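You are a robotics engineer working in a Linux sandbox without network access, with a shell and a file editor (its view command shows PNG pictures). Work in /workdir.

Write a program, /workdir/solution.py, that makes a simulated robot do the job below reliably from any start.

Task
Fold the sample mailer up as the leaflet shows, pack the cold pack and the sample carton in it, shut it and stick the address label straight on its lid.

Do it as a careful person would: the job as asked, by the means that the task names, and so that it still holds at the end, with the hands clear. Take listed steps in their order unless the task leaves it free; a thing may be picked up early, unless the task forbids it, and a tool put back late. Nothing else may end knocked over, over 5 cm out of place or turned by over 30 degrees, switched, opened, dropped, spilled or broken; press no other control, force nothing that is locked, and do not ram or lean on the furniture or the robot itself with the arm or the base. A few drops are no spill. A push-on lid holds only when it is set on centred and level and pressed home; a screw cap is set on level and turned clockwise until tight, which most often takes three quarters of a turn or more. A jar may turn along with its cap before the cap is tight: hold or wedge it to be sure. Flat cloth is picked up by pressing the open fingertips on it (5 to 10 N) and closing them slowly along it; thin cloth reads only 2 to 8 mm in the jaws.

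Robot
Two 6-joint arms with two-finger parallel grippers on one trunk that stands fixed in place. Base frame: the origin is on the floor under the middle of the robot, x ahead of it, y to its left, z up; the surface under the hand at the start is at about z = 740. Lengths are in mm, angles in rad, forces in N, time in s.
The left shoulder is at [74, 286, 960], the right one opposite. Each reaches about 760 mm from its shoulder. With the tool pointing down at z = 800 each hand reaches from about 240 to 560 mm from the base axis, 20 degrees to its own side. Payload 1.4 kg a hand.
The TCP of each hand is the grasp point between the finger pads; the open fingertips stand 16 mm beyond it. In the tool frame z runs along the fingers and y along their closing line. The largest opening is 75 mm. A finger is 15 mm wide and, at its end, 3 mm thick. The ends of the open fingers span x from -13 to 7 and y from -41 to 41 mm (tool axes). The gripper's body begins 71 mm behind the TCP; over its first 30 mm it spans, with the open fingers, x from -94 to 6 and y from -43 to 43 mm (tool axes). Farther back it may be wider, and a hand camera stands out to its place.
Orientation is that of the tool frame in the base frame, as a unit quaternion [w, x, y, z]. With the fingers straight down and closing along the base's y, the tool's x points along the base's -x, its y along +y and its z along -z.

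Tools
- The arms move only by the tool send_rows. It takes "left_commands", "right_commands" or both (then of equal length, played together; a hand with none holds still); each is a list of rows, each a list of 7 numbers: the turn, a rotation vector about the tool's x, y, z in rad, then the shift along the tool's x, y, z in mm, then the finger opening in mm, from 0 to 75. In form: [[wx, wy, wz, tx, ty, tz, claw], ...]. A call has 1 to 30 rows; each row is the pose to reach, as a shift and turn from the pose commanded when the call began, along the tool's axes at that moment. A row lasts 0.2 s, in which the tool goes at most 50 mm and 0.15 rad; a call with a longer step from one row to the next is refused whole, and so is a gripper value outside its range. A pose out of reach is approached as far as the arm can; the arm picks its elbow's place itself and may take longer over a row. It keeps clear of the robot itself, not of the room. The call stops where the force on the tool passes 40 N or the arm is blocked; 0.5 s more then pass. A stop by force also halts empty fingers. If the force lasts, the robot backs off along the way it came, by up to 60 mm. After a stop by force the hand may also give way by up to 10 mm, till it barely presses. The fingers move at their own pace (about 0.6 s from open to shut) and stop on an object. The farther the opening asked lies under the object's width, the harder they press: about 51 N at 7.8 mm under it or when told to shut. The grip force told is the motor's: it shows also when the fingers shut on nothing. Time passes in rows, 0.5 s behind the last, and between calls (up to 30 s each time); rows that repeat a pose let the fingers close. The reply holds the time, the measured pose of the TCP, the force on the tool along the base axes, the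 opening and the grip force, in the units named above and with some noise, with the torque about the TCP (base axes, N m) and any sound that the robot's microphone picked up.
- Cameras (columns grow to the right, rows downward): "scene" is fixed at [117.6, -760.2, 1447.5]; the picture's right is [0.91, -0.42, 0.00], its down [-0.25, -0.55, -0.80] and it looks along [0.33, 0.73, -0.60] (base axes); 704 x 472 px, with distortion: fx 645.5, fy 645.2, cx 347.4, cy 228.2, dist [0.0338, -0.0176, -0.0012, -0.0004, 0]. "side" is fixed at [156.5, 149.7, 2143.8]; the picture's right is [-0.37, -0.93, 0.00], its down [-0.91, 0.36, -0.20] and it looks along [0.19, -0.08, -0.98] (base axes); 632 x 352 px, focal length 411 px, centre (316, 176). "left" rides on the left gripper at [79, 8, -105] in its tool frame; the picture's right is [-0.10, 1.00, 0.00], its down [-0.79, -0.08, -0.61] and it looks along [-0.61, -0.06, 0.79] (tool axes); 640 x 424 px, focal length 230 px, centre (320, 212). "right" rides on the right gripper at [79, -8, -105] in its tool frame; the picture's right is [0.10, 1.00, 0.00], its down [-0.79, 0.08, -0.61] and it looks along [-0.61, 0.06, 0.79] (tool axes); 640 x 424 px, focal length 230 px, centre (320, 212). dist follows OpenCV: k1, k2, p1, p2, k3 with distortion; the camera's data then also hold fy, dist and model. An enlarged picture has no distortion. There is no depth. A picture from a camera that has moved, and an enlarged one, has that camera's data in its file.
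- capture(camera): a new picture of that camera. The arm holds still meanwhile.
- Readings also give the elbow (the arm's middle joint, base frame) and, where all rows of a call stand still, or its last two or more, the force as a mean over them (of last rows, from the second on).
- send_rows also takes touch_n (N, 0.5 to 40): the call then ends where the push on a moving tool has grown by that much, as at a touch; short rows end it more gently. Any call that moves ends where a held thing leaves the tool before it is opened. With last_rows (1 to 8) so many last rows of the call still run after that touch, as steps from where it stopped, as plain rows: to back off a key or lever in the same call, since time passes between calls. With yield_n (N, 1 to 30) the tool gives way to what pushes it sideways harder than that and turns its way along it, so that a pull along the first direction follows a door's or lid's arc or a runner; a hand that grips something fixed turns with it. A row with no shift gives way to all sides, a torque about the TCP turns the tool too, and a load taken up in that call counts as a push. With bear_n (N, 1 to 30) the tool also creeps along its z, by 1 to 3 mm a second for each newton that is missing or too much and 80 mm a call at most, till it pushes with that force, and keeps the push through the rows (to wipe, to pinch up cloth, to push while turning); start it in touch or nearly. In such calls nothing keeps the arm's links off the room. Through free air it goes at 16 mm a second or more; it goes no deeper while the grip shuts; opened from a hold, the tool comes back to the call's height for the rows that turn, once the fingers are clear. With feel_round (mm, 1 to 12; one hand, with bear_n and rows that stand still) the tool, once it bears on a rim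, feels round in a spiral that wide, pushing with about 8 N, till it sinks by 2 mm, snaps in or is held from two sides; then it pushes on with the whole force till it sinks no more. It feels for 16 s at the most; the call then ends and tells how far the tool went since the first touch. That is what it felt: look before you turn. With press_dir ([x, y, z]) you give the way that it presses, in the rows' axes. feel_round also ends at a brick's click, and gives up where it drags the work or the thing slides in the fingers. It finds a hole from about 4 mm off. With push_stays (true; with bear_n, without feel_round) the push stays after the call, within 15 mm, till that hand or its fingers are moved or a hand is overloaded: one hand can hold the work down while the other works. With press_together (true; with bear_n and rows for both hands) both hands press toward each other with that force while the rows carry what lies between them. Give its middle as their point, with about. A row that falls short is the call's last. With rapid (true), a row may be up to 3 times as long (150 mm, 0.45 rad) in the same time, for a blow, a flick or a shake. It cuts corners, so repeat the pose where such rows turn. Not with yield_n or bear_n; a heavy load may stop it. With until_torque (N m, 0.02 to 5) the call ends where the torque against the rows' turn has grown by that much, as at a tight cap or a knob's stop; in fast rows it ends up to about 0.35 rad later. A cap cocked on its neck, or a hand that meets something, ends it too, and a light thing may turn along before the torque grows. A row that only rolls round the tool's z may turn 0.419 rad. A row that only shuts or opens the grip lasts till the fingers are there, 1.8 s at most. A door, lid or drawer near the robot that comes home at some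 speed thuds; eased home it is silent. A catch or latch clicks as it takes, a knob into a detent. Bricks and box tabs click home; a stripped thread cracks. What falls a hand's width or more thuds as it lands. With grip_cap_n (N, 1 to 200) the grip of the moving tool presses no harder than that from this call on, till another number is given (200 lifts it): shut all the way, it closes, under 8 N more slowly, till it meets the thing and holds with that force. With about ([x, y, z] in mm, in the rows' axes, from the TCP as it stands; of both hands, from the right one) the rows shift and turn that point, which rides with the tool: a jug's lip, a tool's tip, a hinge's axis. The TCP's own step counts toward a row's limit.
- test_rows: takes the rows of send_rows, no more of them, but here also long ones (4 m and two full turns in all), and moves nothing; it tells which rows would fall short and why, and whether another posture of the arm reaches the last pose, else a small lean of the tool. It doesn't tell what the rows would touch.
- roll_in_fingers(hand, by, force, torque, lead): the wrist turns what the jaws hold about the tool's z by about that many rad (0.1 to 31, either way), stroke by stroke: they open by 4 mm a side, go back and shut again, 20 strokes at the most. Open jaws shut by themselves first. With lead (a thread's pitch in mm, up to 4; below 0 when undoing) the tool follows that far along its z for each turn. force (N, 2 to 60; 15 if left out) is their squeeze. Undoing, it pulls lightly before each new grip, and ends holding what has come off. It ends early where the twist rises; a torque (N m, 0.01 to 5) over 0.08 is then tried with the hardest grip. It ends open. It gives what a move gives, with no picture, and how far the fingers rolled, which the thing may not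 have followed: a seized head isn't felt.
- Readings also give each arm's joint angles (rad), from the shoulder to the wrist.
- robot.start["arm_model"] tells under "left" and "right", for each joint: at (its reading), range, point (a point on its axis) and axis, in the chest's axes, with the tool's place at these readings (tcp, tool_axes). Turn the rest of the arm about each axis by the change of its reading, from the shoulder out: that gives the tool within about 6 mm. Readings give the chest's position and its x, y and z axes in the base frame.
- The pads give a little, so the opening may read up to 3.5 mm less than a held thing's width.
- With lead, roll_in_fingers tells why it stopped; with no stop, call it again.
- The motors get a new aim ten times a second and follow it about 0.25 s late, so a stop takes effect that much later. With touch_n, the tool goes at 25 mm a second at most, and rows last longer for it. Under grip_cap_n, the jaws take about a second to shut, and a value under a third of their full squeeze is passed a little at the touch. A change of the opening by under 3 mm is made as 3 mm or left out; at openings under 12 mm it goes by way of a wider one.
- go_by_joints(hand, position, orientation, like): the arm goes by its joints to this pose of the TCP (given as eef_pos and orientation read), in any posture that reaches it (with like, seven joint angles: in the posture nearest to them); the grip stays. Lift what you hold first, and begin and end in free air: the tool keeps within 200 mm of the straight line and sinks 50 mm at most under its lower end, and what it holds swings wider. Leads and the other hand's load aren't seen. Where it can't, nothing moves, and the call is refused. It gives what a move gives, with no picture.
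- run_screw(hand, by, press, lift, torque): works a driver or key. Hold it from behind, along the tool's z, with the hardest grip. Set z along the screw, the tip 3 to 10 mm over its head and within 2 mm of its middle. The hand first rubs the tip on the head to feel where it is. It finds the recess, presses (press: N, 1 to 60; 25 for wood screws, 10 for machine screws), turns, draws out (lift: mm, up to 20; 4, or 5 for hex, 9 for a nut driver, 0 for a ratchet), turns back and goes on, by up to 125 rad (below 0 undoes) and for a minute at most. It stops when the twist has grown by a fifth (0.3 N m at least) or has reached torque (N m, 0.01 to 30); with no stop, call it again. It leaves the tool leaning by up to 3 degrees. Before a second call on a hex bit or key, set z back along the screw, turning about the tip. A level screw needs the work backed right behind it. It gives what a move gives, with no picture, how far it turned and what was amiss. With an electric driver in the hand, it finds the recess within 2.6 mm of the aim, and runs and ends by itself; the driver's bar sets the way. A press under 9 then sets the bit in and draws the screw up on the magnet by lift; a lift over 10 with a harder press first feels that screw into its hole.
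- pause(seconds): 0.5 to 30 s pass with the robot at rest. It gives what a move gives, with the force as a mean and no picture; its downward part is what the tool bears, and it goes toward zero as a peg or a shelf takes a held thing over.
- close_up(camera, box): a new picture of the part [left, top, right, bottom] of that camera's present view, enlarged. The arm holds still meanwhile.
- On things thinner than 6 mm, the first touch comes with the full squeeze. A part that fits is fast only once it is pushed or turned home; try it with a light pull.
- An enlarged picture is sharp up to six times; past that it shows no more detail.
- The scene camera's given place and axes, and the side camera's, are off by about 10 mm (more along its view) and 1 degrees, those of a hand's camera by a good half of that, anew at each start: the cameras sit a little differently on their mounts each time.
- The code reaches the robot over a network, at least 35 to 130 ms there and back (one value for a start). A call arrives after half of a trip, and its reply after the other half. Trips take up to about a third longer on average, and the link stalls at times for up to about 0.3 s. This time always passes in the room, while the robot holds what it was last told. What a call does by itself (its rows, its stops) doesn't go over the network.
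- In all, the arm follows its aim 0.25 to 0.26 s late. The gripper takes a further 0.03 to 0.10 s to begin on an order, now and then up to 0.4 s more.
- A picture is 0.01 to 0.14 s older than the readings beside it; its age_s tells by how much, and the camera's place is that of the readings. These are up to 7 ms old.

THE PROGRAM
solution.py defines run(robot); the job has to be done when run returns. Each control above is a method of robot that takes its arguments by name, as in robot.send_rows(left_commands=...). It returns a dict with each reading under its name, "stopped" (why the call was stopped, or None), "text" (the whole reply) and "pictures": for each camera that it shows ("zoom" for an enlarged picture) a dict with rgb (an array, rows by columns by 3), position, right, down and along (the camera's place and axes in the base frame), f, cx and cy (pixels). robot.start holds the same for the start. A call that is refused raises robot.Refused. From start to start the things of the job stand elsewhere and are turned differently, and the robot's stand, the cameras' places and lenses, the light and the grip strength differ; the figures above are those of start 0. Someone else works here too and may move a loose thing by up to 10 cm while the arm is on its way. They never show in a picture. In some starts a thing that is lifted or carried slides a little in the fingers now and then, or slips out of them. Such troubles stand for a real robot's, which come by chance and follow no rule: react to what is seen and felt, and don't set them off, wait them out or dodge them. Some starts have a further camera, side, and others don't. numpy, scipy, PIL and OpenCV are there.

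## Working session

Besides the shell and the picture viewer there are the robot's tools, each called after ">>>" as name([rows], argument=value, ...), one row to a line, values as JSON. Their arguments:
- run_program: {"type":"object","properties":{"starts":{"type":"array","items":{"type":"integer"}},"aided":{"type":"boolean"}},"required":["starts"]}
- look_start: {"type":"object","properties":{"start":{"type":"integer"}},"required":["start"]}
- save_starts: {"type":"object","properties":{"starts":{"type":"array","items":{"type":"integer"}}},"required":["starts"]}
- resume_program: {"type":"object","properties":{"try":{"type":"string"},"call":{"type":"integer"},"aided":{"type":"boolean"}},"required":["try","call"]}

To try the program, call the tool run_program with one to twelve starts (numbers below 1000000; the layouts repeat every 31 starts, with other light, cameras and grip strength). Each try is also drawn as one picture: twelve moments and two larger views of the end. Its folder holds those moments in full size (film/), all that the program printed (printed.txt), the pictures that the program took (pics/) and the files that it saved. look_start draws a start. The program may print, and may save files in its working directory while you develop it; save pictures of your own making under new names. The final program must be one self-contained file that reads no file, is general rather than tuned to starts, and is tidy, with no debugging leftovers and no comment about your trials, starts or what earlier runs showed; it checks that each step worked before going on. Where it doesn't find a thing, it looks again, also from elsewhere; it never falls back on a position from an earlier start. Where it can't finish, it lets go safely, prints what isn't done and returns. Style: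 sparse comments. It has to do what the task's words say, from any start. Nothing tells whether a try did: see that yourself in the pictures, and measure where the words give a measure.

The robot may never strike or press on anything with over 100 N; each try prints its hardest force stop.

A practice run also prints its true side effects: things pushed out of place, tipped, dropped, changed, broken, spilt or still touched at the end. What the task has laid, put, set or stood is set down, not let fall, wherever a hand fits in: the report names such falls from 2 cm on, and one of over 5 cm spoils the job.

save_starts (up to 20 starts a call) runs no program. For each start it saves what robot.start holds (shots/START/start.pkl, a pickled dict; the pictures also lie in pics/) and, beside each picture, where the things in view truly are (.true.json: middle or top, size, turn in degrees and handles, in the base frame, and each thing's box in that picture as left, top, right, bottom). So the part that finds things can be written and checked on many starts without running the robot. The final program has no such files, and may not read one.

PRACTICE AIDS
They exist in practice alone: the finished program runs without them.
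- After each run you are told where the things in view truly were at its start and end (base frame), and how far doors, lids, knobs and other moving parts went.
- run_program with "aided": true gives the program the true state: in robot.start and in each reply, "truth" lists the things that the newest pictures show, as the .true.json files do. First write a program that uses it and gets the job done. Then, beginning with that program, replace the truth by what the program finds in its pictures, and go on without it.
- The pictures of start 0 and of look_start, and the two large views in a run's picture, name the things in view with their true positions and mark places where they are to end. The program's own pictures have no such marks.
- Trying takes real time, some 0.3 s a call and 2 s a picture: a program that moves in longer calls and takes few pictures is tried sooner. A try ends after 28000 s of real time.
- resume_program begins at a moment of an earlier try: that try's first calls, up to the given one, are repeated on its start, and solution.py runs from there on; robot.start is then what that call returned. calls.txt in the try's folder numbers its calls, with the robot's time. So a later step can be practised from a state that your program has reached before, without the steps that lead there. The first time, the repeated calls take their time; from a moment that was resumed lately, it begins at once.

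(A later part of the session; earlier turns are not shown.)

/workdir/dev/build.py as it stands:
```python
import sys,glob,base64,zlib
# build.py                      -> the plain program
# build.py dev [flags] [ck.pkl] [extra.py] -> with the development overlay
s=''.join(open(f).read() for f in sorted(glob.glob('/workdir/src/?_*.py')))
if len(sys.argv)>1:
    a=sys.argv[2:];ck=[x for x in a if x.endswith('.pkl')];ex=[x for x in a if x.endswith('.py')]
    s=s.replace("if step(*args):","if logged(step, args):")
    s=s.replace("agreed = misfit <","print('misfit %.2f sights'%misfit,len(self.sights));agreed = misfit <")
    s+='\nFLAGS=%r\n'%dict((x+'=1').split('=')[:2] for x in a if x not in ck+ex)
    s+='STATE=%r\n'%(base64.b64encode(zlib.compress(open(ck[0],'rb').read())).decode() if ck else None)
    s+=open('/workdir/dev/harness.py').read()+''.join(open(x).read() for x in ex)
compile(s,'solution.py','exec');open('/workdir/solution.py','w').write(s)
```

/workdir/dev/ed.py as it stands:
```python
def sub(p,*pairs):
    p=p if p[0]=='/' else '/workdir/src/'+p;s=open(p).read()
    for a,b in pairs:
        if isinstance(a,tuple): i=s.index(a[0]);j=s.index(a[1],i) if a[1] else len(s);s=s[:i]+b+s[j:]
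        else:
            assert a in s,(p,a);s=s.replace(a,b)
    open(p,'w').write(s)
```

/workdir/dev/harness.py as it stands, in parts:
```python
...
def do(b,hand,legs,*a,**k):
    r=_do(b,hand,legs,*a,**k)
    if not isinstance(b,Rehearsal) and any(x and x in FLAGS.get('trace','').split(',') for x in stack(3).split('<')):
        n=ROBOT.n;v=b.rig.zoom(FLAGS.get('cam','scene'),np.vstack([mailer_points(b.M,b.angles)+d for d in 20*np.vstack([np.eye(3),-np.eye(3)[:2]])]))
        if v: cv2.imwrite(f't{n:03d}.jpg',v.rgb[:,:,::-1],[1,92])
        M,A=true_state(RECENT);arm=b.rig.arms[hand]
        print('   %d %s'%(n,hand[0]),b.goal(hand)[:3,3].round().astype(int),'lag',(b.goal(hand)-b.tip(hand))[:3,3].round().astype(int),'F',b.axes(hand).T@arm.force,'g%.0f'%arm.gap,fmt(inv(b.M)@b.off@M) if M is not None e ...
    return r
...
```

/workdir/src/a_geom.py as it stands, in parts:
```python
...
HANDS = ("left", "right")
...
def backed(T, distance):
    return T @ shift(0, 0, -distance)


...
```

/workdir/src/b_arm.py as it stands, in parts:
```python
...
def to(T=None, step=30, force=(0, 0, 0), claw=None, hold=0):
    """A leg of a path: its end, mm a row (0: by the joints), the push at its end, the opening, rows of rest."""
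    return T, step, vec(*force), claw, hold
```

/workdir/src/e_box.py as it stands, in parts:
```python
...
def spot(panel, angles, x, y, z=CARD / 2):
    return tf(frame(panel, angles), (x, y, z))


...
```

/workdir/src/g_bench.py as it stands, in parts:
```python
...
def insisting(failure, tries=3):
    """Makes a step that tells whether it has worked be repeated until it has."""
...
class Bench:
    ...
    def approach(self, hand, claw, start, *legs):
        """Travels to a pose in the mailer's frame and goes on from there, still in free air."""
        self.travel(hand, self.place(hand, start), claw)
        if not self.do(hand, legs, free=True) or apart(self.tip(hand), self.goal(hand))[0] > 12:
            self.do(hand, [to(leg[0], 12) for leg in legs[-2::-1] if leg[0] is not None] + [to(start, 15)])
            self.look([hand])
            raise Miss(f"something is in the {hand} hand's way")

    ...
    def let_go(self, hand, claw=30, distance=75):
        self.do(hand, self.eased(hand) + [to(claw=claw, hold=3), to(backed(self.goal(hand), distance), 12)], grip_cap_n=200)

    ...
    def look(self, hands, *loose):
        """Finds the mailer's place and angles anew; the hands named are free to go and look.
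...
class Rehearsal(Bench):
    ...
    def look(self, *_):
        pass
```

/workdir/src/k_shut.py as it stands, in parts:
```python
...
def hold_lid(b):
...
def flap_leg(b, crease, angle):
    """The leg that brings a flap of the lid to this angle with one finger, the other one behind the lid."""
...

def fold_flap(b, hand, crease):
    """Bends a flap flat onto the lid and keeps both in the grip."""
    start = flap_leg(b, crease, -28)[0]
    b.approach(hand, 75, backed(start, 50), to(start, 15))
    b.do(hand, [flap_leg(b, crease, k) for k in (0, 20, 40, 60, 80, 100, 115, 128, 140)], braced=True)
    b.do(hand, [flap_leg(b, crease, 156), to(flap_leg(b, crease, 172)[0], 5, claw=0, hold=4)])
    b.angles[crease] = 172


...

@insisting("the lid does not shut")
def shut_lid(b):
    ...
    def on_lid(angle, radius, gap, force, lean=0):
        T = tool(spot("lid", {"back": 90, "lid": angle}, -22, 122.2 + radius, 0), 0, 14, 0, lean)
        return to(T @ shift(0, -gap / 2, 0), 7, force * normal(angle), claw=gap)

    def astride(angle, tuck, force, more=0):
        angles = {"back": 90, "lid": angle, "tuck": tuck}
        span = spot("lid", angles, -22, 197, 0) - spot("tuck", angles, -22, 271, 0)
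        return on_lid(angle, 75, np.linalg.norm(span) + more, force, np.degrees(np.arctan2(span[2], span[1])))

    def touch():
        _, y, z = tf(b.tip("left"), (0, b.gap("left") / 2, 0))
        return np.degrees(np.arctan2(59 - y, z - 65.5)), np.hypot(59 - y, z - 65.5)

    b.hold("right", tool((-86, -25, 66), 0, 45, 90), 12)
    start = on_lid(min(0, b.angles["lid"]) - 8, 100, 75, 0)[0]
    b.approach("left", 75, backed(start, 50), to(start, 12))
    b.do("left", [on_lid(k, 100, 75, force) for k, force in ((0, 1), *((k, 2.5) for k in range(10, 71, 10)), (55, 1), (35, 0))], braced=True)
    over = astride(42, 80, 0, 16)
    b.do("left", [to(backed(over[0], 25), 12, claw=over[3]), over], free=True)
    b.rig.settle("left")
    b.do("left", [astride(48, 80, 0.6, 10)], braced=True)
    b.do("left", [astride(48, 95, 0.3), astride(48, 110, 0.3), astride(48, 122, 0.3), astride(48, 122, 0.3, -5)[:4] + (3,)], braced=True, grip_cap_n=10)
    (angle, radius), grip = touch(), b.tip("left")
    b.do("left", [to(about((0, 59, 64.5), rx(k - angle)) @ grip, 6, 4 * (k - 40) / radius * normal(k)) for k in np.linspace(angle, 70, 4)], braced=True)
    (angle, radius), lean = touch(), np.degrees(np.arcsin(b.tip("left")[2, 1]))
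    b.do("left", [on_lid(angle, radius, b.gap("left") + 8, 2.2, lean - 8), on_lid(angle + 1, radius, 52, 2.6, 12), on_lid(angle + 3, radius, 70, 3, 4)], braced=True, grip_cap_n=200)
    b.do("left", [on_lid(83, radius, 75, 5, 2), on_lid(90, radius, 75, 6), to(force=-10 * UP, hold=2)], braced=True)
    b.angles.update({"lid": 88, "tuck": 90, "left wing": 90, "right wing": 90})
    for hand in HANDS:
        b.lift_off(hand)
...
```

```bash
cd /workdir; python - <<'EOF'
import sys; sys.path.insert(0,'dev')
from ed import sub
sub('k_shut.py',(('def fold_flap(','@insisting("the lid does not shut")'),'''FLAP_STAGES = (0, 20, 40, 60, 70, 80, 90, 102, 115, 128, 140, 156)


def fold_flap(b, hand, crease, end):
    """Bends a flap toward the lid and keeps both between the fingers."""
    start = flap_leg(b, crease, -28)[0]
    b.approach(hand, 75, backed(start, 50), to(start, 15))
    b.do(hand, [flap_leg(b, crease, k) for k in FLAP_STAGES if k < end - 5], braced=True)
    T, _, push, claw, _ = flap_leg(b, crease, end)
    b.do(hand, [to(T, 5, push, claw if end < 170 else 0, hold=4)])
    b.angles[crease] = end


def release_flap(b, hand, crease):
    """Lets the flap spring back slowly, so that it keeps its set."""
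    end, rest = b.angles[crease], 0.557 * b.angles[crease]
    legs = [flap_leg(b, crease, k) for k in FLAP_STAGES[::-1] if rest - 30 < k < end - 5]
    b.do(hand, [to(T, 6, claw=claw, hold=1) for T, _, _, claw, _ in legs] + [to(backed(legs[-1][0], 55), 20)])
    b.angles[crease] = rest


@insisting("the lid's flaps do not stay in")
def fold_flaps(b):
    """Folds the wings square. The tuck flap is left wider, for its spring is what keeps the lid shut."""
    hold_lid(b)
    if b.angles["tuck"] < 52:
        fold_flap(b, "left", "tuck", 122)
        release_flap(b, "left", "tuck")
        b.look(["left"], "tuck", "lid")
    fold_flap(b, "left", "left wing", 163)
    b.let_go("right", 40, 95)
    b.look(["right"], "lid")
    fold_flap(b, "right", "right wing", 172)
    for hand in ("right", "left"):
        release_flap(b, hand, hand + " wing")
    b.look(HANDS, "lid", "tuck", "left wing", "right wing")
    return min(b.angles["left wing"], b.angles["right wing"]) > 82 and b.angles["tuck"] > 50


'''),
('''spot("lid", angles, -22, 197, 0) - spot("tuck", angles, -22, 271, 0)
        return on_lid(angle, 75, np.linalg.norm(span) + more,''','''spot("lid", angles, -22, 200, 0) - spot("tuck", angles, -22, 271, 0)
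        return on_lid(angle, 77.8, min(75, np.linalg.norm(span) + more),'''),
('''    over = astride(42, 80, 0, 16)
''','''    rest = min(80, b.angles["tuck"])
    over = astride(42, rest, 0, 16)
'''),
('astride(48, 80, 0.6, 10)','astride(48, rest, 0.6, 8)'),
('[astride(48, 95, 0.3), astride(48, 110, 0.3), astride(48, 122, 0.3), astride(48, 122, 0.3, -5)[:4] + (3,)]','[astride(48, k, 0.3) for k in (80, 95, 110, 122)] + [astride(48, 122, 0.3, -5)[:4] + (3,)]'))
EOF
cat > dev/lg.sh <<'EOF'
#!/bin/bash
# lg.sh RUN [from-pattern]
f=$(ls -d /workdir/runs/$1*)/log.txt
sed -n "/${2:-=====}/,\$p" $f | grep -v -E '^\s+(File|~|\^)|^    [a-zA-Z~^]' | sed -E 's/ (LFE|LBE|RFE|RBE|LO|RO|LT|LI|RT|RI|FW|BW)(8[7-9]|9[0-3])\b//g; s/  +/ /g' | cut -c1-190
EOF
chmod +x dev/lg.sh; python dev/build.py dev truth keep runs/081_start16/ck_7.pkl trace=shut_lid,lay_label,peel_label,stick_label
```

```text
(no output)
```

>>> resume_program(try="081_start16", call=433, aided=true)

```text
start 16: the program ran to its end; ended at 1165 s after 152 calls; force stops 0; side effects: none; picture: runs/082_start16/film.png
truly, at the start (base frame, mm): sample mailer middle [441.0, 112.0, 741.0], turned -89.0 degrees; cold pack middle [543.0, 429.0, 749.0], turned 109.0 degrees; sample mailer inside top [445.0, 112.0, 743.0], turned -89.0 degrees; sample carton middle [361.0, 412.0, 749.0], turned 177.0 degrees; address label middle [485.0, -301.0, 816.0], turned -54.0 degrees; sample mailer right front ear middle [355.0, -1.0, 741.0], turned to -0.0 degrees (shut 90.0, open 0.0); sample mailer left front ear middle [349.0, 221.0, 741.0], turned to -0.0 degrees (shut 90.0, open 0.0); sample mailer left inner wall middle [437.0, 301.0, 741.0], turned to 0.0 degrees (shut 90.0, open 0.0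); sample mailer left wall top middle [437.0, 267.0, 741.0], turned to 0.0 degrees (shut 90.0, open 0.0); sample mailer left outer wall middle [438.0, 232.0, 741.0], turned to -0.0 degrees (shut 90.0, open 0.0); sample mailer front wall middle [351.0, 110.0, 741.0], turned to 0.0 degrees (shut 90.0, open 0.0); sample mailer right wall top middle [445.0, -43.0, 741.0], turned to 0.0 degrees (shut 90.0, open 0.0); sample mailer right outer wall middle [444.0, -8.0, 741.0], turned to -0.0 degrees (shut 90.0, open 0.0); sample mailer right inner wall middle [446.0, -77.0, 741.0], turned to 0.0 degrees (shut 90.0, open 0.0); sample mailer left back ear middle [528.0, 225.0, 741.0], turned to 0.0 degrees (shut 90.0, open 0.0); sample mailer right back ear middle [533.0, 3.0, 741.0], turned to 0.0 degrees (shut 90.0, open 0.0)
truly, at the end (base frame, mm): sample mailer middle [399.0, 105.0, 741.0], turned -77.0 degrees; cold pack middle [407.0, 73.0, 752.0], turned -167.0 degrees; sample mailer inside top [403.0, 105.0, 743.0], turned -77.0 degrees; address label middle [401.0, 86.0, 804.0], turned -80.0 degrees; sample mailer left wall top middle [380.0, 188.0, 805.0], turned to 89.7 degrees (shut 90.0, open 0.0); sample mailer left outer wall middle [379.0, 191.0, 773.0], turned to 89.6 degrees (shut 90.0, open 0.0); sample mailer left inner wall middle [381.0, 184.0, 774.0], turned to 89.6 degrees (shut 90.0, open 0.0); sample mailer left lid wing middle [383.0, 177.0, 779.0], turned to 97.1 degrees (shut 90.0, open 0.0); label feeder middle [533.0, -265.0, 777.0], turned -54.0 degrees; sample mailer lid middle [399.0, 105.0, 802.0], turned to 91.2 degrees (shut 90.0, open 0.0); sample mailer front wall middle [341.0, 92.0, 773.0], turned to 89.3 degrees (shut 90.0, open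 0.0); sample mailer tuck flap middle [344.0, 92.0, 772.0], turned to 88.4 degrees (shut 90.0, open 0.0)
truly, parts that move: sample mailer right front ear turns from 90 (shut) to 0 (open) degrees: -0 at the start, -0 to 89.6 on the way, 89.5 at the end; sample mailer left front ear turns from 90 (shut) to 0 (open) degrees: -0 at the start, -0 to 89.5 on the way, 89.5 at the end; sample mailer left inner wall turns from 90 (shut) to 0 (open) degrees: 0 at the start, 0 to 89.6 on the way, 89.6 at the end; sample mailer left wall top turns from 90 (shut) to 0 (open) degrees: 0 at the start, 0 to 90.7 on the way, 89.7 at the end; sample mailer left outer wall turns from 90 (shut) to 0 (open) degrees: -0 at the start, -0 to 89.6 on the way, 89.6 at the end; sample mailer front wall turns from 90 (shut) to 0 (open) degrees: 0 at the start, 0 to 89.5 on the way, 89.3 at the end; sample mailer right wall top turns from 90 (shut) to 0 (open) degrees: 0 at the start, 0 to 91.7 on the way, 91.7 at the end; sample mailer right outer wall turns from 90 (shut) to 0 (open) degrees: -0 at the start, -0 to 90.1 on the way, 89.6 at the end

done calls 585 pics 57 423s
```

```bash
cd /workdir; dev/lg.sh 082 | head -100
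```

```text
===== 7 folding the lid's flaps
> fold_flaps 433
 look 441 hold_lid le ri sc si share 0.80 moved (-3.7 2.4 0.0) err (0.5 -0.3 0.1) | | off 1.0s
> fold_flap 441 left tuck 122
 gaps 48.4 2.3
> release_flap 445 left tuck
 gaps 74.9 2.3
 look 451 fold_flaps le ri sc si share 0.84 moved (-3.2 -0.2 0.4) err (-0.1 0.2 -0.2) | TK71 | off 1.7s
> fold_flap 451 left left wing 163
 gaps 16.4 2.3
 look 461 fold_flaps le ri sc si share 0.84 moved (0.7 4.0 -1.8) err (0.0 0.5 -0.0) | TK69 LW161 | off 0.8s
> fold_flap 461 right right wing 172
 gaps 16.4 6.6
> release_flap 465 right right wing
 gaps 16.4 74.9
> release_flap 466 left left wing
 gaps 74.9 74.9
 look 473 fold_flaps le ri sc si share 0.84 moved (-1.8 4.7 -1.1) err (0.4 0.6 -0.0) | TK66 LW98 RW92 | off 3.3s
CK 8 call 473 pics 16 212s
===== 8 shutting the lid
> shut_lid 473
 476 r [-86 -25 67] lag [-1 -2 -1] F [0. 0. 0.] g0 (-0 -0 0.1) TK66 RW92
 478 r [-86 -25 66] lag [0 0 4] F [ 0. 0. -12.] g0 (-0 -0 0.1) TK66 RW92
 481 l [-22 37 163] lag [ 3 -3 -2] F [0. 0. 0.] g75 (-0 -0 0.1) TK66 LW98 RW92
 484 l [-22 -35 147] lag [0 0 0] F [0. 0. 0.] g75 (-0 -0 0.1) LID34 TK66 LW97 RW92
 486 l [-25 -28 134] lag [ 0 -4 -2] F [0. 0. 0.] g75 (-0 -0 0.1) LID38 TK66 LW97 RW92
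 491 l [-24 -32 124] lag [ 1 1 -1] F [ 0. -0.4 -0.4] g69 (-0 -0 0.1) LID47 TK66 LW97 RW92
 493 l [-21 -13 113] lag [ 6 14 4] F [ 0. -0.2 -0.2] g32 (-0 0 -0.1) LID56 TK111 LW97 RW92
 495 l [-27 -35 88] lag [1 2 1] F [ 0. -0.5 -1.3] g32 (-0 0 -0.1) LID70 TK108 LW97 RW92
 497 l [-21 -59 87] lag [ 3 -11 -3] F [ 0. -0.8 -2.9] g71 (-0 0 -0.1) LID68 TK104 LW97 RW92
 499 l [-22 -65 66] lag [ 3 -7 4] F [ 0. 0. -10.] g75 (-0 0 -0.1) LID91 TK88 RW92
 501 l [-22 -65 96] lag [-1 -2 1] F [0. 0. 0.] g75 (-0 0 -0.1) LID91 TK88 RW92
 503 r [-86 -25 96] lag [-3 -1 -6] F [0. 0. 0.] g0 (-0 0 -0.1) LID91 TK88 RW92
 508 l [-22 -42 67] lag [ 0 -1 0] F [0. 0. 0.] g0 (-0 0 0.1) LID91 TK88 LW97 RW92
 510 l [-22 -42 66] lag [3 2 5] F [ 0. 0. -22.] g0 (-0 0 0.1) LID91 TK88 LW97 RW92
 512 l [-22 -42 96] lag [ 1 -3 1] F [0. 0. 0.] g0 (-0 0 0.1) LID91 TK88 LW97
 look 519 shut_lid le ri sc si share 0.82 moved (0.4 0.5 -0.2) err (0.3 0.3 -0.2) | LID91 LW97 RW92 | off 1.1s
CK 9 call 519 pics 35 300s
===== 9 sticking the label on
> turn_mailer 519
 522 l [-108 -42 35] lag [ 2 1 -1] F [0. 0. 0.] g0 (-0 0 0.1) LID91 TK88 LW97 RW92
 524 l [-125 -42 100] lag [-1 -3 0] F [0. 0. 0.] g0 (40 9 5.6) LID91 TK88 LW97 RW92
 look 531 turn_mailer le ri sc si share 0.91 moved (36.1 3.1 -14.3) err (0.6 0.0 -0.2) | LID91 LW97 RW92 | off 0.3s
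 gaps 60.1 59.7
> lay_label 531
 sight 534 find address label (476 -302 -54.0) true (479 -302 -54.4) z816 tilt 0
> peel_label 534 120 30
 sight 538 peel_label address label (475 -304 -54.0) true (479 -302 -54.4) z816 tilt 0
 gaps 60.1 0.0
 sight 548 label_seen address label (405 89 -78.2) true (403 90 -80.4) z826 tilt 34
 556 l [15 12 74] lag [ 0 -1 -1] F [0. 0. 0.] g44 (0 -0 -0.0) LID91 TK88 LW97 RW92
 561 l [15 12 66] lag [-1 -1 0] F [ 0. 0. -8.] g44 (0 -0 -0.0) LID91 TK88 LW97 RW92
 564 l [ 15 12 106] lag [0 1 2] F [0. 0. 0.] g44 (0 -0 -0.0) LID91 TK88 RW92
 567 l [15 0 66] lag [-1 -2 3] F [ 0. 0. -8.] g0 (0 -0 -0.0) LID91 TK88 LW97 RW92
 569 l [15 0 90] lag [-1 -1 1] F [0. 0. 0.] g0 (0 -0 -0.0) LID91 TK88 RW92
 571 l [ 15 -12 66] lag [-1 -1 4] F [ 0. 0. -8.] g64 (0 -0 -0.0) LID91 TK88 LW97 RW92
 573 l [ 15 -12 90] lag [ 0 -1 1] F [0. 0. 0.] g64 (0 -0 -0.0) LID91 TK88 LW97 RW92
 575 l [15 12 66] lag [ 3 -4 2] F [ 0. 0. -8.] g64 (0 -0 -0.0) LID91 TK88 LW97 RW92
 577 l [15 12 90] lag [ 3 -3 2] F [0. 0. 0.] g64 (0 -0 -0.0) LID91 TK88 LW97 RW92
 look 582 stick_label le sc si share 0.85 moved (0.5 -0.3 -0.2) err (0.6 -0.2 0.1) | LID91 TK88 LW97 RW92 | off 0.3s
 sight 583 label_seen address label (396 87 -79.9) true (397 85 -80.4) z804 tilt 2
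CK 10 call 583 pics 57 420s
done
```

View /workdir/runs/082_start16/film.png

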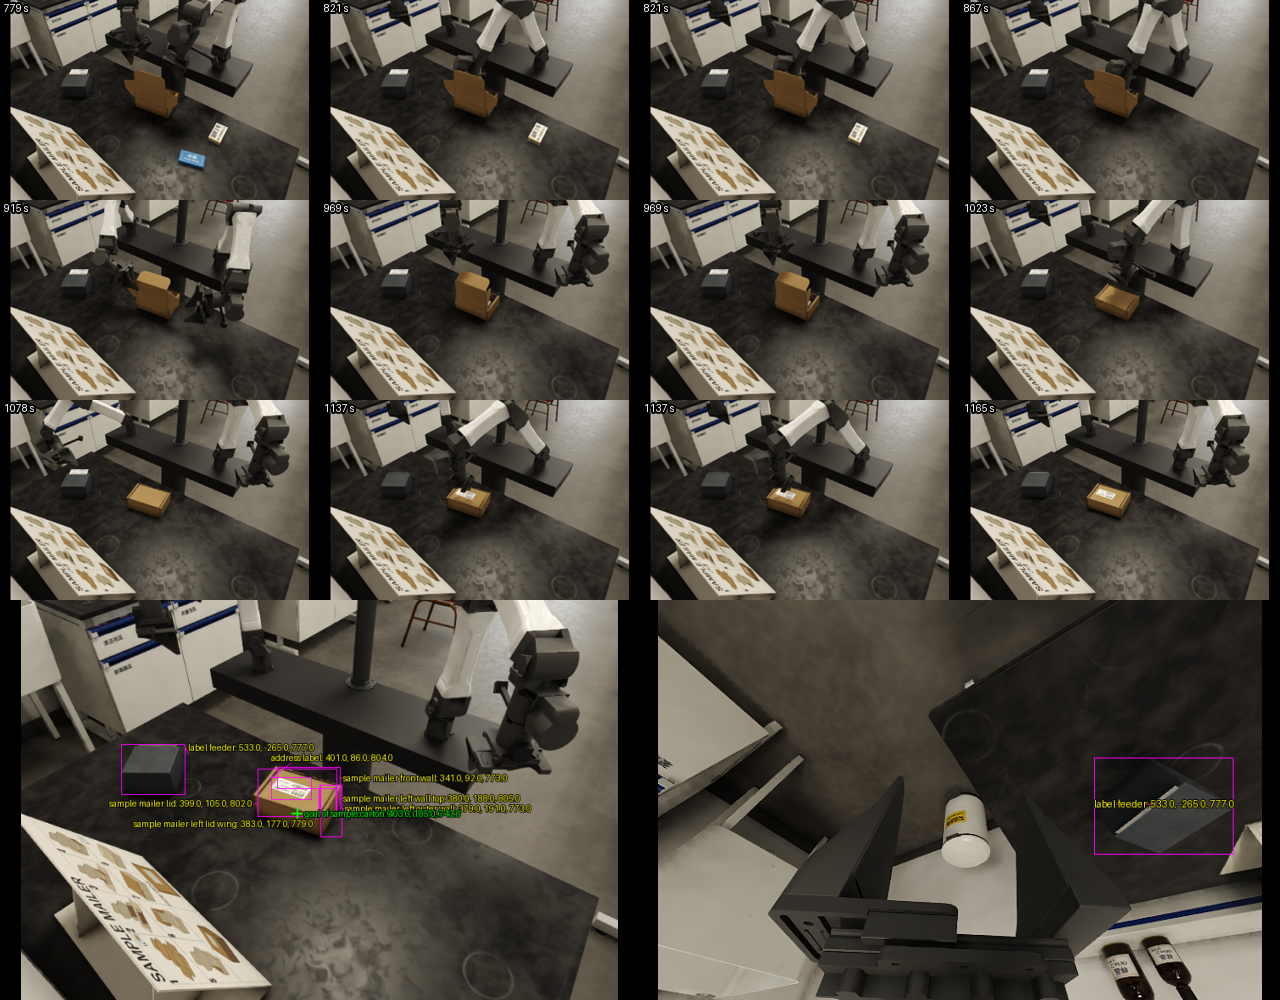

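```bash
cd /workdir; df -h . | tail -1; du -sh runs; python dev/build.py dev keep
```

```text
/dev/vda        252G  3.2G   79G   4% /
1.6G	runs
```

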